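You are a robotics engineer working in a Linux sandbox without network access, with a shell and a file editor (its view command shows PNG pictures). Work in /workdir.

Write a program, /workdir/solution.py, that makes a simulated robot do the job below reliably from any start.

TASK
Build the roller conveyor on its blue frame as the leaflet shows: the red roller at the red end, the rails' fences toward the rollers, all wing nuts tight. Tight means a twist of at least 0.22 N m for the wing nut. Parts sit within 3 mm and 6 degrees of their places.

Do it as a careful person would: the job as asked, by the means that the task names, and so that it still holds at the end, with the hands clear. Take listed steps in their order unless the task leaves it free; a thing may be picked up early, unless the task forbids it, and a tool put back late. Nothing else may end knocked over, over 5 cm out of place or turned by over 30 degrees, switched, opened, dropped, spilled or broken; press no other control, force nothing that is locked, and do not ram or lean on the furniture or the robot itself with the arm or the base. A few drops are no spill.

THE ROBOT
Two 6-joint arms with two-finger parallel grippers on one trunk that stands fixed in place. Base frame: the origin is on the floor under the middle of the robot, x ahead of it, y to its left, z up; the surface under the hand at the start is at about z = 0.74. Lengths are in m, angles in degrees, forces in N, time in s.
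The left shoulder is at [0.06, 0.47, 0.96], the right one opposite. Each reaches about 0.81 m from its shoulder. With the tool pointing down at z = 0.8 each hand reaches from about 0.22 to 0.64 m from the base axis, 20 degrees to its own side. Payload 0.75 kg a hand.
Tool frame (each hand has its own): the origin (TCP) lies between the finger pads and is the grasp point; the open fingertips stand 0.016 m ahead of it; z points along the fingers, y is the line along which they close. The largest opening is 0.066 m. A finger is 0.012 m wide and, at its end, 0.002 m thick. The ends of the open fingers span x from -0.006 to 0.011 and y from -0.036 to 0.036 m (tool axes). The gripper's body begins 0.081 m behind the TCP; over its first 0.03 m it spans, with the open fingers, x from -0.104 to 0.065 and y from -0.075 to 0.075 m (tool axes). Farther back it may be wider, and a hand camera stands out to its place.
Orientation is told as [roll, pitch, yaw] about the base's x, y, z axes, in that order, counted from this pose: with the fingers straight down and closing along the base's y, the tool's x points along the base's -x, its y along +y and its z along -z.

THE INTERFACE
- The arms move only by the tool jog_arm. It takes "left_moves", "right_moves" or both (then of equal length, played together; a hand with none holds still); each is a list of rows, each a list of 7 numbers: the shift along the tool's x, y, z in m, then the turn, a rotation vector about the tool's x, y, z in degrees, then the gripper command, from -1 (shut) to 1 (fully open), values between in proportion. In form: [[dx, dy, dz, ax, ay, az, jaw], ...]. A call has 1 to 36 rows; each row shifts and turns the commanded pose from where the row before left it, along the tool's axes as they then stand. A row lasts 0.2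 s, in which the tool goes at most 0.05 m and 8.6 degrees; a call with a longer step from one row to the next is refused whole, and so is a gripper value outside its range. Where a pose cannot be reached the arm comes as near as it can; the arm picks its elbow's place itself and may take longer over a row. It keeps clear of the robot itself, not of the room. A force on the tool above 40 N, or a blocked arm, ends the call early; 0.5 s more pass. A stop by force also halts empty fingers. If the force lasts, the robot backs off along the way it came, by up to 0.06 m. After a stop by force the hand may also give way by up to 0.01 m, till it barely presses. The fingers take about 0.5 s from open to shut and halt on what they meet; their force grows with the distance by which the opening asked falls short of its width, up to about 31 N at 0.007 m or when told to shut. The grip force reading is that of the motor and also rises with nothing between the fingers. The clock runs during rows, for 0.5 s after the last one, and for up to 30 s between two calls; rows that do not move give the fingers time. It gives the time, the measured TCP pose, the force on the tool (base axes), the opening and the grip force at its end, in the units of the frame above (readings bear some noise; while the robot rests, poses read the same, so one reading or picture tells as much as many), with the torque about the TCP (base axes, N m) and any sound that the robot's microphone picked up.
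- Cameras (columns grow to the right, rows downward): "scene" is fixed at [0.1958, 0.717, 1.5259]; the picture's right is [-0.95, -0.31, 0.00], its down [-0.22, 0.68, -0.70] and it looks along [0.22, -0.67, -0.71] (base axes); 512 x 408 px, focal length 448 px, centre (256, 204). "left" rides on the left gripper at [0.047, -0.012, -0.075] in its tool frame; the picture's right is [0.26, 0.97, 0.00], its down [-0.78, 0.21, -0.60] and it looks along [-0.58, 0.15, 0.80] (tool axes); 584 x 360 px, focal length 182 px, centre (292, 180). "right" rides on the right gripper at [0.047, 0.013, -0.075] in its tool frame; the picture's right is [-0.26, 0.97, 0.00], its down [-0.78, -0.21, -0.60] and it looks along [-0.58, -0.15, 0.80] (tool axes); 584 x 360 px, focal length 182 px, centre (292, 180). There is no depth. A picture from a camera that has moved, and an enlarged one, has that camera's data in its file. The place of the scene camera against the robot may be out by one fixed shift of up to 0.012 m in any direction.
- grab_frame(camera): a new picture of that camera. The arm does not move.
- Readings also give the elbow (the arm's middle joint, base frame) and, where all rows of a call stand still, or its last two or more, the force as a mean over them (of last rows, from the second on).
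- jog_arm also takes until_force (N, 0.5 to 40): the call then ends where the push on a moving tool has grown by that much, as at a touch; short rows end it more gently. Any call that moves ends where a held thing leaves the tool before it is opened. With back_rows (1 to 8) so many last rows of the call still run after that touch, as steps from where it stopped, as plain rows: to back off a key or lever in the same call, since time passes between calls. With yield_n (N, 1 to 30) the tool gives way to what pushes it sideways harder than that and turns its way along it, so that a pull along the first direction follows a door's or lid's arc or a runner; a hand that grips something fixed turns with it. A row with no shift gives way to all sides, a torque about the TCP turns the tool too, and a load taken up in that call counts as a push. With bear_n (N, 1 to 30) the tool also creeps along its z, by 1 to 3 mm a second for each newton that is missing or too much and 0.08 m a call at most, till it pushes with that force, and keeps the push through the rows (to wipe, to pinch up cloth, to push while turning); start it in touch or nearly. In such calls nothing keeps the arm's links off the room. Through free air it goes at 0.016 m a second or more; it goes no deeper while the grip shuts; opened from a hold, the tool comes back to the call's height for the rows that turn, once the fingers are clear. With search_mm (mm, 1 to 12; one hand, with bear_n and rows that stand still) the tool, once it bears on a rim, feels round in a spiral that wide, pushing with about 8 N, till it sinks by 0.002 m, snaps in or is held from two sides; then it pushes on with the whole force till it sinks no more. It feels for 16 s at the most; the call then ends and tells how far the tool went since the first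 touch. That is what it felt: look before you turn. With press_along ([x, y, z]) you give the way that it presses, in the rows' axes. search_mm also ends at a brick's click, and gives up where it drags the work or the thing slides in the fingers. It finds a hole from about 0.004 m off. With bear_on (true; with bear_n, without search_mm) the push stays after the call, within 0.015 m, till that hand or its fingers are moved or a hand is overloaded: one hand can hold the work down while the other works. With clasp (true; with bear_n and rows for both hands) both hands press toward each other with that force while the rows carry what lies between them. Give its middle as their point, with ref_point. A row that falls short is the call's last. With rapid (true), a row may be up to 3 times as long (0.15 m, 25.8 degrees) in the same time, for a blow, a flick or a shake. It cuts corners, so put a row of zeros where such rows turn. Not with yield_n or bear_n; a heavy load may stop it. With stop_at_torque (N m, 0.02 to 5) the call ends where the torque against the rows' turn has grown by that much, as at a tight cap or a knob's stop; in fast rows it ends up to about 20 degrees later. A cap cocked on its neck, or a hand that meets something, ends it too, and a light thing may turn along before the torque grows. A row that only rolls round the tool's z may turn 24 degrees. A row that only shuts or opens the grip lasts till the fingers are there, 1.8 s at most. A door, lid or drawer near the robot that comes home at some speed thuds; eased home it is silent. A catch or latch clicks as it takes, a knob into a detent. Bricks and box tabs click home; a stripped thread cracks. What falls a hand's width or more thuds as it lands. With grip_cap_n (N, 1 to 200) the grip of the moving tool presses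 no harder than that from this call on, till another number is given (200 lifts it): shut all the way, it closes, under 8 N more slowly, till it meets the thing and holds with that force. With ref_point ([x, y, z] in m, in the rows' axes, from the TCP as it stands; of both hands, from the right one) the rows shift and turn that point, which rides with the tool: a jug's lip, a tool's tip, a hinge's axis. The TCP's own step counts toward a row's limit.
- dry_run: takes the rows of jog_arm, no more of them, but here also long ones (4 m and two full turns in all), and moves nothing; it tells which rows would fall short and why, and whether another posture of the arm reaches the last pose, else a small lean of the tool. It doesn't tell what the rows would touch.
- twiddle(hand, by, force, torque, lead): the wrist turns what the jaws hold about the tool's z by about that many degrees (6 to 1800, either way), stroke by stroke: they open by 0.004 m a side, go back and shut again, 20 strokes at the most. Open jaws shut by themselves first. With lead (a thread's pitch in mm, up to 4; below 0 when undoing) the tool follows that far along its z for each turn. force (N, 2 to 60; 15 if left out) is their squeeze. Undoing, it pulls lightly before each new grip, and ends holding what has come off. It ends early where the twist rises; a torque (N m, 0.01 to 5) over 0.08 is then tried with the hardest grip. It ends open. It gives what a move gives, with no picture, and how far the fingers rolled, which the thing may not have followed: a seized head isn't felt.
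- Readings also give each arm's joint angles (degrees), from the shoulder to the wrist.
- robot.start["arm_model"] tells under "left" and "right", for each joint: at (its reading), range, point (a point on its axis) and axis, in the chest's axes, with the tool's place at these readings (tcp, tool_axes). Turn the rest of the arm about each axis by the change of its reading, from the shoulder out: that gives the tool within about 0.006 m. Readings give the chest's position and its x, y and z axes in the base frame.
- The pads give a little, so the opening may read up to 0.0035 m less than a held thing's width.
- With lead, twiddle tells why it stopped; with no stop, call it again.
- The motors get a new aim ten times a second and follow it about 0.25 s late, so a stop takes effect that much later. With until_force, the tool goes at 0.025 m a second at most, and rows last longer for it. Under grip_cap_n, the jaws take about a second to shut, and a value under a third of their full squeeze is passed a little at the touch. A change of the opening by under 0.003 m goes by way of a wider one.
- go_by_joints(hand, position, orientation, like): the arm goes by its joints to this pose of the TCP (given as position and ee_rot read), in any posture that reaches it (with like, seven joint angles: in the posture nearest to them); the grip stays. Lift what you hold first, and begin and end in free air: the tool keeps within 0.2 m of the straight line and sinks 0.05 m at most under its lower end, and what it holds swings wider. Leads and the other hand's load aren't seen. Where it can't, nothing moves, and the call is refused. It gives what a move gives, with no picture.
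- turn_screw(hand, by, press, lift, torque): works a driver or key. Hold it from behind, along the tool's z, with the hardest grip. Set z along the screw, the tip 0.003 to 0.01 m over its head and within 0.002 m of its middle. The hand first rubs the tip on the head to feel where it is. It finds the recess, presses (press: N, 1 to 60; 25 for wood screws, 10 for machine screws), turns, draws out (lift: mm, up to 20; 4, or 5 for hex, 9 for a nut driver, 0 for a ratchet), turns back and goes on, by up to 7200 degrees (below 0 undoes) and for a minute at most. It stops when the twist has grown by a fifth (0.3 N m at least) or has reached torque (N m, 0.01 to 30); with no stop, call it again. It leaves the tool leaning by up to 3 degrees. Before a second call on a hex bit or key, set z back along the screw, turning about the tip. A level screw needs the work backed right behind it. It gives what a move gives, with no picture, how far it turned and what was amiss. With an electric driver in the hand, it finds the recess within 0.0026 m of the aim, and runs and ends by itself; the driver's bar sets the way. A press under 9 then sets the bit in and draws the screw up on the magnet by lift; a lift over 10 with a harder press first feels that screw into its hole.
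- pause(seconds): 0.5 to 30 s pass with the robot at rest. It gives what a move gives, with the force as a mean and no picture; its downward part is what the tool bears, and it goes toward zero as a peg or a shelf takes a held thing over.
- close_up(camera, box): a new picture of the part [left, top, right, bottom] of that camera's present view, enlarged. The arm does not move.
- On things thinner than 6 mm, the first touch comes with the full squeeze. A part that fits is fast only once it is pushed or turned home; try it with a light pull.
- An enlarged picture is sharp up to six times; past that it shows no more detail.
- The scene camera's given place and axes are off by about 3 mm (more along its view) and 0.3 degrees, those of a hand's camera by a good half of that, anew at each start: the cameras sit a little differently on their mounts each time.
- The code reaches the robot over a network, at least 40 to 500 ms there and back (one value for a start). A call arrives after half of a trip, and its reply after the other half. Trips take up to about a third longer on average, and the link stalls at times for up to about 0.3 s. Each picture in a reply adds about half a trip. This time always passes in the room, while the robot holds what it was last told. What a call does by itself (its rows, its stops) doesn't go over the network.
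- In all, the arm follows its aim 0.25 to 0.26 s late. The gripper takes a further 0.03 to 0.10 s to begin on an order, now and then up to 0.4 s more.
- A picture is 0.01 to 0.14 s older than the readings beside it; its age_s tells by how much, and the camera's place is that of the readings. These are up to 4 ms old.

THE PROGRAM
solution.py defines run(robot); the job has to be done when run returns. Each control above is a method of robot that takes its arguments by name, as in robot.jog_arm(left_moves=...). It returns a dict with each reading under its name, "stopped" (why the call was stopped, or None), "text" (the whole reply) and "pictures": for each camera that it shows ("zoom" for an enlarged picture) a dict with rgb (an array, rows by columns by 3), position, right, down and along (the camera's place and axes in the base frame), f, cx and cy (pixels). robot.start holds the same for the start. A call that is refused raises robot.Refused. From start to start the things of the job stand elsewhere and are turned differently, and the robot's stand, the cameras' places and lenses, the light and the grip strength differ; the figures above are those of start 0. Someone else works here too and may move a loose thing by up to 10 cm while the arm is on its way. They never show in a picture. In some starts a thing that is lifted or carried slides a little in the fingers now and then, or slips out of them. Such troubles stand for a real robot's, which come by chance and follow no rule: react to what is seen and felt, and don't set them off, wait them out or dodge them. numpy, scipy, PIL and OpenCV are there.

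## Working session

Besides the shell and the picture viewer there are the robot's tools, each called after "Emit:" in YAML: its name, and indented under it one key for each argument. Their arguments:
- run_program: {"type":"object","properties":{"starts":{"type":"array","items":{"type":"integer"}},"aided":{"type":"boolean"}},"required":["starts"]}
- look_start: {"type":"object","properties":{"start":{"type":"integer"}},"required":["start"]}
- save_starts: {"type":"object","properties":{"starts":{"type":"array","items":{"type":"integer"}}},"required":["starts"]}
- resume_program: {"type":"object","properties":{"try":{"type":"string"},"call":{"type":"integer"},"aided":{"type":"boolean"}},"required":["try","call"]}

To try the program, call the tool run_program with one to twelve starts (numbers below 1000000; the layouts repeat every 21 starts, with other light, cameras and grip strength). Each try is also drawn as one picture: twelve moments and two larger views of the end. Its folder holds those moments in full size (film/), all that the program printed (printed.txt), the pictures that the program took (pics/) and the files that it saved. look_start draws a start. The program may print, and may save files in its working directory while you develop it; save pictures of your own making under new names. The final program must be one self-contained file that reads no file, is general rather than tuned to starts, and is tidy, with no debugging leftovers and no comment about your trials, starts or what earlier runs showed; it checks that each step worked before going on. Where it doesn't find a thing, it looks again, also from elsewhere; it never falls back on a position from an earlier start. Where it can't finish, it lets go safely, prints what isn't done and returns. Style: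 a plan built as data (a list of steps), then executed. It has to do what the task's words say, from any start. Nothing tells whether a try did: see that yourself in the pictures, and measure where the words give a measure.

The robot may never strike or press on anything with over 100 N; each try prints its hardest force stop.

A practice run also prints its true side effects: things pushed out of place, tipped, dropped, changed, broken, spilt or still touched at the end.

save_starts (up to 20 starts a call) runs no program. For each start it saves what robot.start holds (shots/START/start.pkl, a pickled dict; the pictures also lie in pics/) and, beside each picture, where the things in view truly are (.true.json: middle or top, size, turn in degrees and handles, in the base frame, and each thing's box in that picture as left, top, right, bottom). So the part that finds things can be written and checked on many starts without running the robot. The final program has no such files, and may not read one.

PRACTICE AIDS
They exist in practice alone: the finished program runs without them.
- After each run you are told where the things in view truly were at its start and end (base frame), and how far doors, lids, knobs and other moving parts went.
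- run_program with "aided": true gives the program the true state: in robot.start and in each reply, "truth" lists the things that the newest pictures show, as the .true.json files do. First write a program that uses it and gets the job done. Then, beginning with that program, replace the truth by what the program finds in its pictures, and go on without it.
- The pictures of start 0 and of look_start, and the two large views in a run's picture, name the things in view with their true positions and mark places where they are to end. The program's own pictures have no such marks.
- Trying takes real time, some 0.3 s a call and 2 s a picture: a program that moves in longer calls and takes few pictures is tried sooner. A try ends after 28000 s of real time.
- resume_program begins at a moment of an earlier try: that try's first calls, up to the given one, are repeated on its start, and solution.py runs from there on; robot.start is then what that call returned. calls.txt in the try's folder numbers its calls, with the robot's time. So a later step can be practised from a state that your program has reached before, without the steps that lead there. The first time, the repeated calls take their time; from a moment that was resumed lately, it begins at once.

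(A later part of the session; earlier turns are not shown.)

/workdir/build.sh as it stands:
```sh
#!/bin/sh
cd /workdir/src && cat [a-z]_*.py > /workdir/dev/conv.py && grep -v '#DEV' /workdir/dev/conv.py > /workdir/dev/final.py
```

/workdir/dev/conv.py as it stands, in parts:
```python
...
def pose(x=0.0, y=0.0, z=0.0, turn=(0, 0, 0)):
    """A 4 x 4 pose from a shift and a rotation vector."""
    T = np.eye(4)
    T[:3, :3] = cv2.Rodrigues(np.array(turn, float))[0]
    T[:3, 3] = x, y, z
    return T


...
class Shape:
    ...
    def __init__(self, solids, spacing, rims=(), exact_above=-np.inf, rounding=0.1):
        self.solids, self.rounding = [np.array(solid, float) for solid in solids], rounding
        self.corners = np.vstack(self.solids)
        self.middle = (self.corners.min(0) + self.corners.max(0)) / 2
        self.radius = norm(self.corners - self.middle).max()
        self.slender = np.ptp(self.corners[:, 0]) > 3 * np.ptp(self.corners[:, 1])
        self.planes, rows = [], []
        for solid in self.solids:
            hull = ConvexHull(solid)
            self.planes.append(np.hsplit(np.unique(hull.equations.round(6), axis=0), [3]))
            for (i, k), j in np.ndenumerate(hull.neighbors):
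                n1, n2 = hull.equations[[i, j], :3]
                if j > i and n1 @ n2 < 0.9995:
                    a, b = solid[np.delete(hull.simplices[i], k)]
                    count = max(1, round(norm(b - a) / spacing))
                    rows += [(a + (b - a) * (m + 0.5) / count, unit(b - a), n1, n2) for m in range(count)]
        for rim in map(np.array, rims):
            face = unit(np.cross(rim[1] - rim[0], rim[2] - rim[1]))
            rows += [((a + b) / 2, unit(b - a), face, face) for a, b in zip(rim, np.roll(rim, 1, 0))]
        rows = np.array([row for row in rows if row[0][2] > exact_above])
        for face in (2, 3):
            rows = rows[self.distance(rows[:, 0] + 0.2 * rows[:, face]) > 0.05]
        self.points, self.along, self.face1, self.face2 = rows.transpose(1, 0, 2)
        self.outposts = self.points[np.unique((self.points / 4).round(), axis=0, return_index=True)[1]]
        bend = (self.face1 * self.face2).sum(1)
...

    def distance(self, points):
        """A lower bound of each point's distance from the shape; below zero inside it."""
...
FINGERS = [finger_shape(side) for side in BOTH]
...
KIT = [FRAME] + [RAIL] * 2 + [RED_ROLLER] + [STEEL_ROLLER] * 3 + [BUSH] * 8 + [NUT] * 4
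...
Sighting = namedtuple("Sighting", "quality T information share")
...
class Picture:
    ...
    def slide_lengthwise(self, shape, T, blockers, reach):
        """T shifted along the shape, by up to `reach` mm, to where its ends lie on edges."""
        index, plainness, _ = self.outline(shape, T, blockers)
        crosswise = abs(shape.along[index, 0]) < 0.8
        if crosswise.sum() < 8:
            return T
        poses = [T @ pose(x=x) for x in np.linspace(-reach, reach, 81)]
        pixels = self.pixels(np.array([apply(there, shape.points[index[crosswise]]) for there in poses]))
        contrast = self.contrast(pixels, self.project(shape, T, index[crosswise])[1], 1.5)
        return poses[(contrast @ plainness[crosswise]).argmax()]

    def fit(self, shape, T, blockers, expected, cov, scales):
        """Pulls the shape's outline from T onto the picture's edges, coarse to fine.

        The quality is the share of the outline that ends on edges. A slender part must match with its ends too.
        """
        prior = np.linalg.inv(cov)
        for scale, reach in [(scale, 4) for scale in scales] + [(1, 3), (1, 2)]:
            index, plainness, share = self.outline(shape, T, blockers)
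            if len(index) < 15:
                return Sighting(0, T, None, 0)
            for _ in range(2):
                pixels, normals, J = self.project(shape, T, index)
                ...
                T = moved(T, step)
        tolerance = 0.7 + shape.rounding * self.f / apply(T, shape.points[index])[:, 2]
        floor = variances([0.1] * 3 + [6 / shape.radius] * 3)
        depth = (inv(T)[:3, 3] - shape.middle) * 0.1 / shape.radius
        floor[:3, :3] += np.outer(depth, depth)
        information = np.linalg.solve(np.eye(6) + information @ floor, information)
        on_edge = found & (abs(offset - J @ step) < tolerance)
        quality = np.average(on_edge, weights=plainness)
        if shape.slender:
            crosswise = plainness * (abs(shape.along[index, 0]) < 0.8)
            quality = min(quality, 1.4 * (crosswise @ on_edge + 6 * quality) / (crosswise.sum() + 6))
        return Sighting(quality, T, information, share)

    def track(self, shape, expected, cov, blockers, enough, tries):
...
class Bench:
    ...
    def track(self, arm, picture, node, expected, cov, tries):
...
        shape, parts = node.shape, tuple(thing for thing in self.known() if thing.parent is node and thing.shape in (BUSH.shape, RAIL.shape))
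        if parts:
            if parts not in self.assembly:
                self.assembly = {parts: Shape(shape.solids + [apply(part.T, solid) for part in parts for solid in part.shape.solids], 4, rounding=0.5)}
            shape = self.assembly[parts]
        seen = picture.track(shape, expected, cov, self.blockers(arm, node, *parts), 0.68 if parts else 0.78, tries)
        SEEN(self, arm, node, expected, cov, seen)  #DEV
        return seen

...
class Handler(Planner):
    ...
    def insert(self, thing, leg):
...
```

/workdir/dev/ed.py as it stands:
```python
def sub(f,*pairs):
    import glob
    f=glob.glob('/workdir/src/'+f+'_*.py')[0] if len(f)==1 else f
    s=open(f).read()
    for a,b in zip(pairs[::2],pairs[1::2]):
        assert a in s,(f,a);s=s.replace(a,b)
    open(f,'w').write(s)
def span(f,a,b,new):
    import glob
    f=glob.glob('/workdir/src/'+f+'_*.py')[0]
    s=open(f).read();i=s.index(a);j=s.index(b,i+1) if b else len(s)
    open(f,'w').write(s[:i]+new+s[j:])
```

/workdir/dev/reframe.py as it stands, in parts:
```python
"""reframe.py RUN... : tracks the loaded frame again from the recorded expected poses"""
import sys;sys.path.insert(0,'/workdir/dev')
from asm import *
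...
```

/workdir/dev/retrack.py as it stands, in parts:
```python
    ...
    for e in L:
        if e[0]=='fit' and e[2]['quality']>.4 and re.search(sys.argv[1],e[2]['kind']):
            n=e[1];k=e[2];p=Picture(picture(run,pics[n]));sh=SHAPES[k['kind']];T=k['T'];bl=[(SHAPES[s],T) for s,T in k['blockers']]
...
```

```bash
cd /workdir && export OMP_NUM_THREADS=1 && cat > /tmp/e9.py <<'EOF'
import sys;sys.path.insert(0,'/workdir/dev')
from ed import *
sub('a','''        self.slender = np.ptp(self.corners[:, 0]) > 3 * np.ptp(self.corners[:, 1])
''','''        self.lengthwise = np.eye(3)[np.ptp(self.corners, axis=0).argmax()]
''','''        self.sharp = (bend < 0.75) | (bend > 0.9999)
''','''        self.sharp = (bend < 0.75) | (bend > 0.9999)
        self.crosswise = (abs(self.along @ self.lengthwise) < 0.8) & (self.radius > 70)
''')
sub('e','''        if shape.slender:
            crosswise = plainness * (abs(shape.along[index, 0]) < 0.8)
            quality = min(quality, 1.4 * (crosswise @ on_edge + 6 * quality) / (crosswise.sum() + 6))
        return Sighting(quality, T, information, share)
''','''        ends = plainness * shape.crosswise[index]
        return Sighting(min(quality, 1.4 * (ends @ on_edge + 6 * quality) / (ends.sum() + 6)), T, information, share)
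''','A slender part','A long part','''        crosswise = abs(shape.along[index, 0]) < 0.8
''','''        crosswise = shape.crosswise[index]
''','''[T @ pose(x=x) for x in np.linspace(-reach, reach, 81)]''','''[T @ pose(*shape.lengthwise * x) for x in np.linspace(-reach, reach, 81)]''',
'''            if shape.slender:
                T = self.slide_lengthwise(shape, seen.T, blockers, 2 + 5 * np.sqrt(cov[0, 0]))
''','''            if shape.crosswise.any() and seen.quality < 0.85:
                T = self.slide_lengthwise(shape, seen.T, blockers, 2 + 5 * np.sqrt(np.diag(cov)[:3] @ shape.lengthwise))
''')
sub('f','rounding=0.5','rounding=0.3','0.68 if parts else 0.78','0.78')
EOF
python /tmp/e9.py; ./build.sh; python -c "
import sys;sys.path.insert(0,'dev')
from conv import *
print([round(k.shape.radius) for k in KIT[:8]],FINGERS[0].radius)"; python dev/reframe.py 024_start{23,37,20} > /tmp/d1.txt & python dev/reframe.py 024_start{28,40,34} > /tmp/d2.txt; wait; head -1 /tmp/d1.txt; cat /tmp/d2.txt; sed -i "s/if e\[0\]=='fit' and e\[2\]\['quality'\]>.4 and re/if e[0]=='fit' and (e[2]['kind']!='frame' or e[1]<260) and e[2]['quality']>.4 and re/" dev/retrack.py; python dev/retrack.py 'frame|nut|bush' 024_start{30,23,28,20,21}
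```

```text
[186, 161, 161, 78, 78, 78, 78, 20] 53.42797394623906
198 [array([0.21, 0.47, 0.69, 0.9 ]), array([0.21, 0.55, 0.79, 0.94]), array([0.06, 0.12, 0.23, 0.54]), array([0.07, 0.1 , 0.17, 0.36])]
183 [array([0.44, 0.54, 0.71, 0.87]), array([0.63, 0.71, 0.84, 0.94]), array([0.06, 0.11, 0.24, 0.56]), array([0.08, 0.11, 0.19, 0.33])]
[[   0.68    0.62    0.07    0.08    0.2     1.13   -0.32   40.    788.  ]
 [   0.43    0.62    0.19    0.14    0.01   -0.12   -0.03   28.   1398.  ]
 [   0.41    0.62    0.19    0.14   -0.01   -0.16   -0.04   28.   1398.  ]
 [   0.45    0.63    0.18    0.13   -0.08   -0.29   -0.1    28.   1387.  ]
 [   0.47    0.63    0.18    0.13   -0.15   -0.32   -0.1    28.   1387.  ]
 [   0.53    0.63    0.61    0.31   -0.1    -7.39    0.35   28.   1405.  ]
 [   0.53    0.63    0.61    0.31   -0.1    -7.39    0.35   28.   1405.  ]]
[[   0.45    0.69    0.5     0.2    -1.56  -24.8     1.96   28.   1401.  ]
 [   0.45    0.69    0.5     0.2    -1.56  -24.8     1.96   28.   1401.  ]
 [   0.45    0.75    0.29    0.24    0.02   10.6     0.18   28.   1392.  ]
 [   0.45    0.75    0.29    0.24    0.02   10.6     0.18   28.   1392.  ]
 [   0.39    0.64    0.45    0.32    1.2    -9.89    2.95   28.   1390.  ]
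 [   0.39    0.64    0.45    0.32    1.2    -9.89    2.95   28.   1390.  ]]
('frame', 'free') 125 old [0.62 0.72 0.8 ] new [0.62 0.71 0.8 ]
  worse []
  moved ['0.48>0.71 dx-2.3 28:123']
('saddle bush', 'free') 159 old [0.86 0.88 0.92] new [0.86 0.88 0.92]
  worse []
  moved []
('saddle bush', 'held') 187 old [0.86 0.88 0.94] new [0.84 0.88 0.93]
  worse []
  moved []
('saddle bush', 'id') 59 old [0.41 0.5  0.89] new [0.41 0.47 0.89]
  worse ['0.77>0.00 dx0.0 20:30', '0.50>0.44 dx8.3 28:31', '0.51>0.49 dx-4.0 28:30', '0.49>0.47 dx0.2 21:29']
  moved ['0.50>0.44 dx8.3 28:31', '0.50>0.61 dx6.4 23:27', '0.51>0.49 dx-4.0 28:30']
('wing nut', 'free') 345 old [0.75 0.82 0.89] new [0.77 0.83 0.9 ]
  worse []
  moved []
('wing nut', 'held') 146 old [0.79 0.86 0.93] new [0.79 0.87 0.93]
  worse []
  moved []
('wing nut', 'id') 32 old [0.43 0.44 0.78] new [0.18 0.35 0.8 ]
  worse ['0.47>0.17 dx-1.2 28:47', '0.43>0.18 dx-5.5 21:30', '0.44>0.24 dx2.2 21:32', '0.42>0.34 dx-0.8 28:27', '0.47>0.43 dx-0.4 30:23']
  moved ['0.49>0.54 dx12.0 28:26', '0.51>0.62 dx5.5 28:49', '0.43>0.18 dx-5.5 21:30', '0.44>0.24 dx2.2 21:32', '0.47>0.17 dx-1.2 28:47']
```

```bash
cd /workdir && ls && wc -l src/*.py && cat build.sh snap.sh && cat src/f_*.py
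```

```text
build.sh
dev
lg.sh
mkres.sh
mont.py
pics
runs
shots
snap
snap.sh
solution.py
src
start0
stats.py
tr.sh
  223 src/a_geometry.py
   84 src/b_parts.py
   75 src/c_belief.py
  206 src/d_arm.py
  195 src/e_vision.py
  249 src/f_bench.py
  145 src/g_moves.py
  164 src/h_plan.py
  262 src/i_hands.py
  189 src/j_job.py
 1792 total
#!/bin/sh
cd /workdir/src && cat [a-z]_*.py > /workdir/dev/conv.py && grep -v '#DEV' /workdir/dev/conv.py > /workdir/dev/final.py
#!/bin/sh
# snap.sh [wrapper] : freezes the dev code in a new folder and makes solution.py use it
cd /workdir && ./build.sh && d=/workdir/snap/$(date +%d_%H%M%S) && mkdir -p $d && cp dev/conv.py dev/harness.py dev/rec.py $d && sed "s#/workdir/dev#$d#" ${1:-dev/whole.py} > solution.py && echo $d

# ---------------------------------------------------------------- the bench as the cameras show it

CELL, MAP_CORNER, MAP_SIZE = 3.0, np.array([120.0, -660.0]), (250, 540)
MAP_POINTS = np.dstack(np.meshgrid(*map(np.arange, MAP_SIZE))) * CELL + MAP_CORNER
GAZE = unit(np.array([-0.2, 0.0, 1.0]))
GOOD_FIT, FAIR_FIT = 0.62, 0.52
PLAIN_VIEW = {False: 0.7, True: 0.4}
Trial = namedtuple("Trial", "score seen kind T spread")


def on_table(shift, turn):
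    """The spread of a pose that is unsure only along the table."""
    return shift, shift, 0.1, 0.1, 0.1, turn


FRAME_DOUBTS = on_table(0.7, 0.25), on_table(4, 2)
PART_DOUBTS = (1.2, 1.2, 0.5, 0, 0, 1), (3, 3, 2, 2, 2, 4)


def footprint(bodies, grown=0.0):
    """The table map's cells under these shapes."""
    return fill(np.zeros(MAP_SIZE[::-1], np.uint8),
                [(apply(T, solid)[:, :2] - MAP_CORNER) / CELL for shape, T in bodies for solid in shape.solids], grown / CELL)


def matches(colour, wood, shape, turns, count):
    """The best places and turns for a shape on the map: its colour must lie under it and wood around it."""
    half = int((shape.radius + 25) / CELL)
    scores = []
    for turn in turns:
        outlines = [apply(turn, solid)[:, :2] / CELL + half for solid in shape.solids]
        core, near, far = (fill(np.zeros((2 * half + 1,) * 2, np.float32), outlines, grown) for grown in (0, 3, 6))
        scores.append(cv2.filter2D(colour, -1, core / core.sum()) * cv2.filter2D(wood, -1, (far - near) / (far - near).sum()))
    best, which = np.max(scores, 0), np.argmax(scores, 0)
    for _ in range(count):
        cell = np.unravel_index(best.argmax(), best.shape)
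        if best[cell] < 0.2:
            return
        T = pose(*MAP_POINTS[cell]) @ turns[which[cell]]
        LOG(2, 'match', T[:2, 3], best[cell])  #DEV
        best *= 1 - footprint([(shape, T)], 12)
        yield T


class Thing(Node):
    """A part of the kit. Its parent is the hand that holds it, or the frame once it is fitted."""

    def __init__(self, belief, kind):
        super().__init__(belief, shape=kind.shape)
        self.kind, self.known, self.origin = kind, False, None

    def hand_over(self, parent, ideal, free, spread):
        """Fixes the thing to another parent at the ideal pose; along and about the free axes it stays as it is."""
        T = inv(parent.world()) @ self.world() if parent else self.world()
        placed = pose(turn=Rotation.from_matrix(T[:3, :3] @ ideal[:3, :3].T).as_rotvec() * free[3:]) @ ideal
        placed[:3, 3] = ideal[:3, 3] + (T - ideal)[:3, 3] * free[:3]
        self.put(parent, placed, spread)


class Bench:
    """Knows the arms, the things and the bare table, and keeps that up to date from pictures."""

    def __init__(self, robot):
        self.robot, self.belief = robot, Belief()
        self.arms = [Arm(robot, self.belief, name) for name in ("right", "left")]
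        self.fingers = [finger for arm in self.arms for finger in arm.fingers]
        self.things = [Thing(self.belief, kind) for kind in KIT]
        self.frame, self.probe = self.things[0], Node(self.belief)
        self.assembly, self.glimpse = {}, None
        self.table, self.cradle, self.leaflet = footprint([]), footprint([]), np.zeros((0, 3))

    def known(self, *but):
        return [thing for thing in self.things if thing.known and thing not in but]

    def occupant(self, seat):
        return next((thing for thing in self.known() if thing.kind is seat.kind and thing.parent is self.frame
                     and norm(thing.T[:2, 3] - seat.T[:2, 3]) < 10), None)

    def nearest_seat(self, kind, T):
        """The pose in the frame's axes of the place for this kind that is most like T."""
        return min((seat.T @ twin for seat in SEATS if seat.kind is kind for twin in kind.twins),
                   key=lambda seat: norm(between(self.frame.T @ seat, T) * [1, 1, 1, 100, 100, 100]))

    def confirm_seat(self, thing):
        """Tells whether a part sits in one of its places, and if so counts it as part of the frame."""
        seat = self.nearest_seat(thing.kind, thing.world())
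        if not seated(thing.kind, inv(self.frame.T) @ thing.world(), seat):
            return False
        thing.hand_over(self.frame, seat, np.r_[UP, UP] * (thing.kind is NUT), 0.5)
        return True

    def snap(self, arm, points=None, margin=8.0):
        """A picture from the hand's camera, enlarged as far as these points allow."""
        view = arm.whole_view
        if points is not None:
            points = apply(inv(arm.camera.world()), points)
            points = points[view.shows(points)]
        if points is not None and len(points):
            pixels, border = view.pixels(points), margin * view.f / points[:, 2:]
            low, high = (pixels - border).min(0), (pixels + border).max(0)
            size = view.size * max(1 / 6, *(high - low) / view.size)
            if size[0] < 0.85 * view.size[0]:
                corner = np.clip((low + high - size) / 2, 0, view.size - size)
                reply = self.robot.close_up(camera=arm.name, box=np.r_[corner, corner + size].tolist())
                return Picture(reply["pictures"]["zoom"])
        return Picture(self.robot.grab_frame(camera=arm.name)["pictures"][arm.name])

    def in_view(self, arm, nodes):
        back = inv(arm.camera.world())
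        return [(node.shape, back @ node.world()) for node in nodes]

    def blockers(self, arm, *but):
        return self.in_view(arm, [node for node in self.fingers + self.known() if node not in but])

    def track(self, arm, picture, node, expected, cov, tries):
        """Fits a node's shape to the picture. The frame is sought together with its bushes and rails."""
        shape, parts = node.shape, tuple(thing for thing in self.known() if thing.parent is node and thing.shape in (BUSH.shape, RAIL.shape))
        if parts:
            if parts not in self.assembly:
                self.assembly = {parts: Shape(shape.solids + [apply(part.T, solid) for part in parts for solid in part.shape.solids], 4, rounding=0.3)}
            shape = self.assembly[parts]
        seen = picture.track(shape, expected, cov, self.blockers(arm, node, *parts), 0.78, tries)
        SEEN(self, arm, node, expected, cov, seen)  #DEV
        return seen

    def sight(self, arm, picture, node, tries=4, share=0.03):
        """Finds a node in the picture near where it is believed to be, and learns from it."""
        expected, _, cov = self.belief.predict(arm.camera, node)
        seen = self.track(arm, picture, node, expected, cov, tries)
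        if seen.quality < FAIR_FIT or seen.share < share:
            return False
        self.belief.update(arm.camera, node, seen.T, seen.information)
        return True

    def look(self, arm, node, *doubts):
        """Takes a close picture of a node and seeks it there, with each of these further doubts in turn."""
        picture = self.snap(arm, apply(node.world(), node.shape.points))
        for doubt in doubts or (FRAME_DOUBTS if node is self.frame else PART_DOUBTS):
            node.loosen(doubt)
            if self.sight(arm, picture, node, 4 + int(2 * np.max(doubt))):
                return True
        return False

    def overhead(self, arm, picture, image, height):
        """An image laid out on the table map, as if all that it shows were at that height."""
        camera = arm.camera.world()
        places = np.dstack([MAP_POINTS, np.full(self.table.shape, height)])
        points = apply(inv(camera), places)
        steep = unit(camera[:3, 3] - places)[..., 2] > 0.6
        return sample(np.float32(image), picture.pixels(points)) * (picture.shows(points) & steep)

    def discover_frame(self, arm, picture):
        colours = picture.colours()
        blue, red, wood = (self.overhead(arm, picture, colours[name], 35) for name in ("blue", "red", "wood"))
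        if blue.sum() > 50:
            self.glimpse = np.median(MAP_POINTS[blue > 0.5], 0)
        paint = blue + red + self.overhead(arm, picture, colours["yellow"], FRAME_TOP) * any(map(self.occupant, RAIL_SEATS))
        turns = [rz(yaw * DEG) for yaw in range(-90, 90, 4)]
        for T in matches(cv2.dilate(np.minimum(paint, 1), np.ones((3, 3))), 0.5 + wood / 2, FRAME.shape, turns, 2):
            redness = (red - blue) * footprint([(FRAME.shape, T)], 9)
            if (redness * ((MAP_POINTS - T[:2, 3]) @ T[:2, 1])).sum() > 0:
                T = T @ rz(np.pi)
            self.frame.put(None, T, on_table(30, 8))
            expected, _, cov = self.belief.predict(arm.camera, self.frame)
            cov = np.linalg.inv(np.linalg.inv(cov) + np.linalg.inv(variances((5, 5, 20, 6, 6, 2))))
            seen = self.track(arm, picture, self.frame, expected, cov, 10)
            if seen.quality > GOOD_FIT and seen.share > 0.5:
                self.belief.update(arm.camera, self.frame, seen.T, seen.information)
                self.frame.known = True
                return True
        return False

    def missing(self, kind):
        return [thing for thing in self.things if thing.kind is kind and not thing.known]

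    def identify(self, arm, guesses, askew=False):
        """Looks closely at one place and takes the best of these (kind, pose) guesses, if it fits well."""
        picture = self.snap(arm, np.vstack([apply(T, kind.shape.corners) for kind, T in guesses]), 15)
        blockers, trials = self.blockers(arm), []
        for kind, T in guesses:
            self.probe.put(None, T, on_table(6, 8))
            expected, _, cov = self.belief.predict(arm.camera, self.probe)
            seen = picture.track(kind.shape, expected, cov, blockers, 1, 1)
            trials.append(Trial(seen.quality, seen, kind, T, on_table(20, 30)))
        for trial in sorted(trials, key=lambda trial: trial.score)[-3 - 4 * askew:]:
            shape = trial.kind.shape
            for turn in [rz(np.pi)] * (trial.kind is RAIL) + [pose()]:
                seen = picture.track(shape, trial.seen.T @ turn, variances((2, 2, 1, 1, 1, 3)), blockers, 0.85, 6)
                trials.append(trial._replace(score=seen.quality, seen=seen, T=trial.T @ turn))
            if askew:
                spread = (4, 4, 4) + (min(12, 15 / shape.radius / DEG),) * 3
                seen = picture.track(shape, seen.T, variances(spread), blockers, 0.85, 8)
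                trials.append(Trial(seen.quality - 0.1, seen, trial.kind, arm.camera.world() @ seen.T, spread))
        best = max(trials, key=lambda trial: trial.score * (trial.seen.share > 0.25))
        ray = unit(apply(best.seen.T, best.kind.shape.middle))
        new = all(norm(np.cross(ray, apply(T, shape.middle))) > 14 for shape, T in self.in_view(arm, self.known(self.frame)))
        LOG(1, 'identify', best.kind.name, best.T[:3, 3], 'up', best.T[2, :3], np.array(sorted(t.score for t in trials)[-3:]), 'sh', best.seen.share, 'other', max([t.score for t in trials if t.kind is not best.kind or abs(t.T[2, :3] @ best.T[2, :3]) < .8] + [0]), len(guesses))  #DEV
        NOTE('fit', tag='identify ' + best.kind.name, kind=best.kind.name, T=best.seen.T, quality=best.score, blockers=blockers)  #DEV
        if new and best.score > GOOD_FIT and best.seen.share > PLAIN_VIEW[askew] and self.missing(best.kind):
            thing = self.missing(best.kind)[0]
            thing.put(None, best.T, best.spread)
            self.belief.update(arm.camera, thing, best.seen.T, best.seen.information)
            thing.T = raised(thing.T, max(0, -apply(thing.T, thing.shape.corners)[:, 2].min()))
            thing.known = True
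            self.confirm_seat(thing)

    def search(self, arm, askew=False):
        """Takes a picture, identifies the things that are still missing and returns where it shows bare table.

        With `askew` these may lie any way up, and on or against other things.
        """
        picture = self.snap(arm)
        self.sight(arm, picture, self.frame, tries=1, share=0.3)
        colours = picture.colours()
        open_view = 1 - picture.silhouette(self.in_view(arm, arm.fingers), 4)
        explained = picture.silhouette(self.in_view(arm, self.known()), 4)
        for alike in ((RAIL,), (RED_ROLLER,), (STEEL_ROLLER,), (BUSH, NUT)):
            first, wanted = alike[0], sum(len(self.missing(kind)) for kind in alike)
            if not wanted:
                continue
            similar = [thing for thing in self.known() if thing.kind.colour == first.colour or not askew]
            unexplained = colours[first.colour] * open_view * (1 - picture.silhouette(self.in_view(arm, similar), 4))
            height = apply(first.rests[0], first.shape.middle)[2]
            ground = open_view * np.maximum(colours["wood"], askew * explained * (1 - unexplained))
            colour, ground, visible = (self.overhead(arm, picture, image, height) for image in (unexplained, ground, open_view))
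            if first is RAIL:
                colour, ground = colour - 0.2 * ground, ground + 1 - visible
            turns = [pose()] if first is BUSH else [rz(yaw * DEG) for yaw in range(0, 180, 4)]
            for T in matches(colour, ground, first.shape, turns, wanted + 2):
                share = arm.whole_view.outline(first.shape, inv(arm.camera.world()) @ T @ first.rests[0], self.blockers(arm))[2]
                if any(map(self.missing, alike)) and share > PLAIN_VIEW[askew]:
                    self.identify(arm, self.guesses(arm, alike, raised(T, height), askew), askew)
        return self.overhead(arm, picture, colours["wood"] * open_view, 0) > 0.5

    def guesses(self, arm, alike, middle, askew):
        """The ways in which a part may lie if its middle shows at that point."""
        eye = arm.camera.world()[:3, 3]
        ray = middle[:3, 3] - eye
        over_frame = (abs(apply(inv(self.frame.T), middle[:3, 3])[:2]) < (FRAME_HALF_X + 30, FRAME_HALF_Y + 30)).all()
        found = []
        for kind, lift in product(alike, (0, 27, 55) if askew and over_frame else [0]):
            for rest in kind.rests if askew else kind.rests[:1]:
                small = range(0, 180, 15) if abs(rest[2, 2]) > 0.99 else range(0, 360, 20)
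                for yaw in small if kind.shape.radius < 50 else (-3, 0, 3, 177, 180, 183):
                    T = rz(yaw * DEG + between(pose(), middle)[5]) @ raised(rest, lift)
                    x, y, z = apply(T, kind.shape.middle)
                    found.append((kind, pose(*(eye + ray * (z - eye[2]) / ray[2])[:2] - (x, y)) @ T))
        return found
```

```bash
cd /workdir && cat src/g_*.py src/h_*.py
```

```text
# ---------------------------------------------------------------- getting about

TRUNK_FRONT, TRUNK_TOP = 175.0, 98.0
SURVEY = ((490, 40), (330, 120), (300, 430), (300, 680), (500, 330), (660, 300), (640, 40))
CALIBRATION = (((490, 40), 340, 0), ((470, 70), 260, -60), ((470, 30), 270, 50))


class Scout(Bench):
    """Moves the arms over the bench and looks around with them."""

    def __init__(self, robot):
        super().__init__(robot)
        self.out, self.home = list(self.arms), None

    def load(self, arm):
        """The corners of the hand and of what it holds, in tool axes."""
        carried = [node for node in arm.fingers + self.known() if node.parent is arm.tool]
        return np.vstack([PALM.corners] + [apply(node.T, node.shape.corners) for node in carried])

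    def travel(self, arm, goal, jaw=None):
        """Takes the tool to a pose: up, across above everything, and down. The other arm makes way first."""
        for other in self.out:
            if other is not arm:
                self.withdraw(other)
        self.out = [arm]
        self.cross(arm, goal, jaw)

    def withdraw(self, arm):
        self.cross(arm, chain(arm.shoulder, np.array([10 * arm.side, -25, 115, 0, 90, 0]) * DEG)[0])

    def cross(self, arm, goal, jaw=None):
        load, start = self.load(arm), arm.tool.world()
        level = 15 + max([STUD_TOP] + [apply(thing.world(), thing.shape.corners)[:, 2].max()
                                       for thing in self.known() if thing.parent is not arm.tool])

        def aloft(T):
            return raised(T, max(0, level - apply(T, load)[:, 2].min()))

        def upright(A, B):
            count = int(np.ceil(abs(B[2, 3] - A[2, 3]) / 20))
            return [arm.solve(A + (B - A) * (k + 1) / count) for k in range(count)]

        path = upright(start, aloft(start))
        if path and jaw is not None and jaw != arm.jaw:
            arm.glide(path)
            path = []
        first, last = arm.solve(aloft(start)), arm.solve(aloft(goal))
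        count = int(max(norm(goal[:3, 3] - start[:3, 3]) / 60, norm(last - first) / (12 * DEG))) + 1
        for q in np.linspace(first, last, count + 1)[1:-1]:
            T = aloft(chain(arm.shoulder, q)[0])
            intrusion = TRUNK_FRONT + 15 - apply(T, load[len(PALM.corners):])[:, 0].min()
            path.append(arm.solve(pose(x=max(0, intrusion)) @ T))
        laden = any(thing.parent is arm.tool for thing in self.known())
        arm.glide(path + [last] + upright(aloft(goal), goal), jaw, 20 if laden else 40)

    def nearest_arm(self, place):
        return min(self.arms, key=lambda arm: norm(arm.shoulder[:2] - place) - 150 * (arm in self.out))

    def view(self, arm, place, distance=340, yaw=0, jaw=WIDEST):
        """Points the clear part of a hand's camera at a place on the table."""
        outward = unit(np.r_[place - arm.shoulder[:2], 0])
        tool = rz((yaw - 15) * arm.side * DEG) @ ry(np.pi) @ pose(*-(arm.camera.T[:3, 3] + distance * GAZE))
        poses = np.array([pose(*place, turn=np.cross(outward, UP) * lean * DEG) @ tool for lean in range(0, 50, 5)])
        strain = arm.strain(poses)
        if np.isfinite(strain.min()):
            self.travel(arm, poses[strain.argmin()], jaw)

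    def calibrate(self, arm):
        """Learns the camera's mount from the fingers, and the joints' offsets from several views of the frame."""
        views = 0
        for (x, y), distance, yaw in CALIBRATION + tuple((place, 340, 0) for place in SURVEY):
            place = np.array([x, y * arm.side], float)
            self.view(arm, (place + self.frame.T[:2, 3]) / 2 if self.frame.known else place, distance, yaw)
            picture = self.snap(arm)
            views += self.sight(arm, picture, self.frame, 12, 0.3) if self.frame.known else self.discover_frame(arm, picture)
            if views == len(CALIBRATION):
                break
        else:
            raise Trouble("the frame is not found")
        for width in (14, 45):
            arm.grip(width)
            picture = self.snap(arm, np.vstack([apply(finger.world(), finger.shape.points) for finger in arm.fingers]), 1)
            for finger in arm.fingers:
                self.sight(arm, picture, finger)

    def survey(self):
        """Finds the frame and all parts."""
        for arm in self.arms:
            self.calibrate(arm)
            for x, y in SURVEY:
                self.view(arm, np.array([x, y * arm.side]))
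                self.table |= self.search(arm)
        self.find_all()
        self.home = self.frame.T[:3, 3]
        self.chart()

    def overview(self, arm):
        """Sees from above where the frame has got to."""
        self.view(arm, self.frame.T[:2, 3], 300)
        self.frame.known = self.look(arm, self.frame, on_table(4, 2), on_table(15, 5))

    def find_all(self):
        for thing in self.things:
            while not thing.known:
                self.find(thing)

    def find(self, thing):
        """Looks for a thing around the place where it was last, from several sides, and then all over the bench."""
        last, missing = thing.world()[:2, 3], len(self.missing(thing.kind))
        around = [(last, 240, 0), (last, 240, 80), (last, 340, -70), (last, 200, -30)] if last.any() else []
        everywhere = [(np.array([x, y * side]), 300, yaw) for yaw in (30, -50) for side in BOTH for x, y in SURVEY]
        for place, distance, yaw in around + everywhere:
            arm = self.nearest_arm(place)
            self.view(arm, place, distance, yaw)
            if thing is self.frame:
                self.discover_frame(arm, self.snap(arm))
            else:
                self.search_seats(arm, thing.kind, place)
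                self.search(arm, askew=True)
            if len(self.missing(thing.kind)) < missing:
                return
        raise Trouble(f"a {thing.kind.name} is not found")

    def search_seats(self, arm, kind, place):
        """Looks whether a missing part has landed in one of its places near here."""
        turns = [pose(z=z) @ rz(yaw * DEG) for z in (0, 5, 10) for yaw in range(0, 180, 15)] if kind is NUT else [pose()]
        for seat in SEATS:
            T = self.frame.T @ seat.T
            if seat.kind is kind and self.missing(kind) and not self.occupant(seat) and norm(T[:2, 3] - place) < 40:
                self.identify(arm, [(kind, T @ turn) for turn in turns], askew=True)

    def chart(self):
        """Completes the map: the table goes on under the parts, the rollers' cradle is no table, and the leaflet
        rises where the table ends behind the frame."""
        hull = fill(footprint([]), [np.argwhere(self.table)[:, ::-1]])
        self.table |= hull & footprint([(thing.shape, thing.T) for thing in self.known()], 18)
        x, y = np.moveaxis(MAP_POINTS - self.frame.T[:2, 3], -1, 0)
        covered = (cv2.blur(np.float32(self.table), (15, 15)) < 0.5) & (x > FRAME_HALF_X + 20) & (abs(y) < 350)
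        depth = np.cumsum(covered, axis=1) * CELL
        self.leaflet = np.dstack([MAP_POINTS, 1.5 * depth - 20])[::5, ::3][(covered & (depth < 180))[::5, ::3]]
        self.table &= abs(y) < 380
        rollers = [apply(thing.T, box(about(0, 58), about(0, 40), [0])) for thing in self.known() if thing.shape is RED_ROLLER.shape]
        if rollers:
            self.cradle = fill(footprint([]), [(np.vstack(rollers)[:, :2] - MAP_CORNER) / CELL])


# ---------------------------------------------------------------- choosing grips and routes

# One carry by one arm. hold: the tool's pose in the thing's axes; goal: the thing's pose at the end.
Leg = namedtuple("Leg", "cost arm grip hold goal", defaults=[np.inf] + [None] * 4)
FINGER_ROOM, ARM_GIVE = 12.0, 20.0
RAIL_BERTH = Shape(RAIL.shape.solids + [box(about(0, 25), about(10.5, 21), (0, 30))], 30)
TRUNK = np.array(box((TRUNK_FRONT - 40, TRUNK_FRONT), range(-600, 601, 30), [TRUNK_TOP]))


def cheapest(bounds, evaluate, limit=None):
    """Works choices out in the order of their costs' lower bounds; returns the result whose first item is least."""
    best = Leg()
    for flat in np.argsort(bounds, axis=None)[:limit]:
        if bounds.flat[flat] >= best[0] - 0.02:
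            break
        best = min(best, evaluate(*np.unravel_index(flat, bounds.shape)), key=lambda result: result[0])
    return best


def crowding(tool, opening, obstacles):
    """What it costs that the hand comes near other things: infinite if it would touch them."""
    hand = [(PALM, tool)] + [(shape, tool @ pose(y=side * opening / 2)) for side, shape in zip(BOTH, FINGERS)]
    gap = np.inf
    for shape, T in hand:
        margin = 4 * (shape is PALM)
        if apply(T, shape.corners)[:, 2].min() < margin:
            return np.inf
        near = obstacles[norm(obstacles - apply(T, shape.middle)) < shape.radius + 12]
        if len(near):
            gap = min(gap, shape.distance(apply(inv(T), near)).min() - margin)
    return ramp(gap, 7, 1) if gap > 1 else np.inf


class Planner(Scout):
    """Works out which arm takes a thing, by which grip and by way of which place."""

    def __init__(self, robot):
        super().__init__(robot)
        self.random, self.variety = np.random.default_rng(0), 0.0

    def obstacles(self, but):
        others = [thing for thing in self.known(but) if thing.parent is not but]
        return np.vstack([TRUNK, self.leaflet] + [apply(thing.world(), thing.shape.outposts) for thing in others])

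    def strains(self, arm, poses, twins, holds):
        """The strain of holding a thing at these poses, by pose, twin and hold."""
        tools = (np.array(poses)[:, None] @ np.array(twins))[:, :, None] @ np.array(holds)
        strains, downward = np.full(tools.shape[:3], np.inf), tools[..., 2, 2] < -0.55
        if downward.any():
            strains[downward] = arm.strain(tools[downward])
        return strains

    def holds(self, thing, place, obstacles, fitting):
        """The good ways to hold a thing at a place."""
        twins, legs = thing.kind.twins, []
        for arm, grip in product(self.arms, thing.kind.grips):
            if grip.fitting or not fitting:
                costs = self.strains(arm, [place], twins, [grip.T]).ravel() + grip.cost
                costs += self.variety * self.random.random(len(twins))
                legs.append(cheapest(costs, lambda t: Leg(
                    costs[t] + crowding(place @ twins[t] @ grip.T, grip.span + FINGER_ROOM, obstacles), arm, grip, twins[t] @ grip.T)))
        least = min(leg.cost for leg in legs)
        return [leg for leg in legs if leg.cost < least + 3]

    def route(self, thing, goals, extra=0.0, fitting=False, onward=None):
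        """The best carry to one of the goals, each with an extra cost; taking it on from there by one of the onward holds counts too."""
        obstacles, twins = self.obstacles(thing), thing.kind.twins
        ends = [self.holds(thing, thing.T, obstacles, fitting)]
        if onward is not None:
            ends.append(onward)
        if not len(goals) or not all(ends):
            return Leg()
        extra = extra + self.variety * self.random.random(len(goals))
        bounds = [np.dstack([leg.cost + self.strains(leg.arm, goals, twins, [leg.grip.T]) for leg in legs]) for legs in ends]

        def carry(end, g):
            def by(t, k):
                leg = ends[end][k]
                tool = goals[g] @ twins[t] @ leg.grip.T
                cost = bounds[end][g, t, k] + crowding(tool, leg.grip.span + FINGER_ROOM, obstacles)
                return leg._replace(cost=cost, goal=tool @ inv(leg.hold))
            return cheapest(bounds[end][g], by)

        def to(g):
            legs = [carry(end, g) for end in range(len(ends))]
            return legs[0]._replace(cost=extra[g] + sum(leg.cost for leg in legs))
        return cheapest(extra + sum(bound.min((1, 2)) for bound in bounds), to, 400)

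    def handhold(self, arm, distance):
        """The easiest grip on the arm's own end of the frame for sliding it that far."""
        obstacles, legs = self.obstacles(self.frame), []
        for grip in frame_grips(arm.side * np.sign(self.frame.T[1, 1]), self.occupant(RAIL_SEATS[-1])):
            tools = [self.frame.T @ pose(x=x) @ grip.T for x in (0, distance)]
            pulling = pose(*self.frame.T[:3, 0] * np.sign(distance) * ARM_GIVE) @ tools[1]
            cost = sum(crowding(tool, grip.span + FINGER_ROOM, obstacles) for tool in tools) + arm.strain(np.array([tools[0], pulling])).sum()
            legs.append(Leg(cost + self.variety * self.random.random(), arm, grip, grip.T))
        return min(Leg(), *legs, key=lambda leg: leg.cost)

    def zone(self, xs, half_y):
        """The map's cells in a rectangle that is given in the frame's axes."""
        return fill(footprint([]), [(apply(self.frame.T, box(xs, about(0, half_y), [0]))[:, :2] - MAP_CORNER) / CELL])

    def lying_in(self, zone):
        return [thing for thing in self.known(self.frame) if not thing.parent
                and (zone & footprint([(RAIL_BERTH if thing.kind is RAIL else thing.shape, thing.T)])).any()]

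    def spots(self, thing, barred=0, tilt=pose()):
        """Poses in which a thing has room on the bare table."""
        yaws, margin, step = ([90], 9, (4, 1)) if thing.kind is RAIL else (range(0, 180, 30), 16, (6, 6))
        if tilt[2, 2] < 1:
            yaws = range(0, 360, 45)
        taken = self.cradle | barred | footprint([(other.shape, other.world()) for other in self.known(thing)])
        half, found = int((norm(thing.shape.corners).max() + margin) / CELL) + 2, []
        for yaw in yaws:
            turn = rz(yaw * DEG) @ lying(thing.shape, tilt)
            outlines = [apply(turn, solid)[:, :2] / CELL + half for solid in thing.shape.solids]
            stamp = fill(np.zeros((2 * half + 1,) * 2, np.uint8), outlines, margin / CELL)
            room = cv2.erode(self.table & ~taken, stamp, borderValue=0) & (MAP_POINTS[..., 0] < 660)
            found += [pose(*place) @ turn for place in MAP_POINTS[::step[0], ::step[1]][room[::step[0], ::step[1]] > 0]]
        return np.reshape(found, (-1, 4, 4))

    def relay(self, thing, onward, barred=0):
        """A carry to a spot from which one of these holds can take the thing on; its cost is that of the whole way."""
        spots = self.spots(thing, barred)
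        return self.route(thing, spots, norm(spots[:, :3, 3] - thing.T[:3, 3]) / 1500, onward=onward)

    def park(self, thing, barred=0, drift=(0, 0)):
        """A carry to an easy spot nearby, where the thing is set down as upright as one grip allows."""
        for tilt in (pose(), rx(35 * DEG), rx(np.pi / 2), ry(np.pi / 2)):
            if tilt[2, 2] > thing.T[2, 2] - 0.1:
                spots = self.spots(thing, barred, tilt)
                way = spots[:, :2, 3] - thing.T[:2, 3]
                remote = ramp(np.min([norm(spots[:, :2, 3] - arm.shoulder[:2]) for arm in self.arms], 0), 530, 680)
                leg = self.route(thing, spots, norm(way) / 300 + 6 * remote - way @ drift)
                if leg.arm:
                    return leg
        return Leg()

    def in_the_way(self, distance):
        reach = distance + 12 * np.sign(distance)
        return self.lying_in(self.zone((min(reach, 0) - FRAME_HALF_X, max(reach, 0) + FRAME_HALF_X), FRAME_HALF_Y + 6 * (distance != 0)))

    def clearing(self, distance):
        """Where to park the things that are in the way if the frame slides that far; None if it cannot be done."""
        low, high = min(distance, 0) - FRAME_HALF_X, max(distance, 0) + FRAME_HALF_X
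        over_edge = distance < 0 and self.frame.T[0, 3] + low < MAP_POINTS[self.table > 0][:, 0].min() + 5
        if distance and (over_edge or (self.zone((low, high), FRAME_HALF_Y + 3) & self.cradle).any()):
            return None
        starts = {thing: thing.T for thing in sorted(self.in_the_way(distance), key=lambda thing: (thing.kind is RAIL, -thing.T[0, 3] * distance))}
        for aside in (0, 1, -1):
            moves = []
            for thing in starts:
                leg = self.park(thing, self.zone((low - 6, high + 6), FRAME_HALF_Y + 6), (thing.kind is RAIL) * np.array([-0.1, aside / 150]))
                if not leg.arm:
                    break
                moves.append((thing, leg.goal))
                thing.T = leg.goal
            for thing, T in starts.items():
                thing.T = T
            if len(moves) == len(starts):
                return moves
        return None
```

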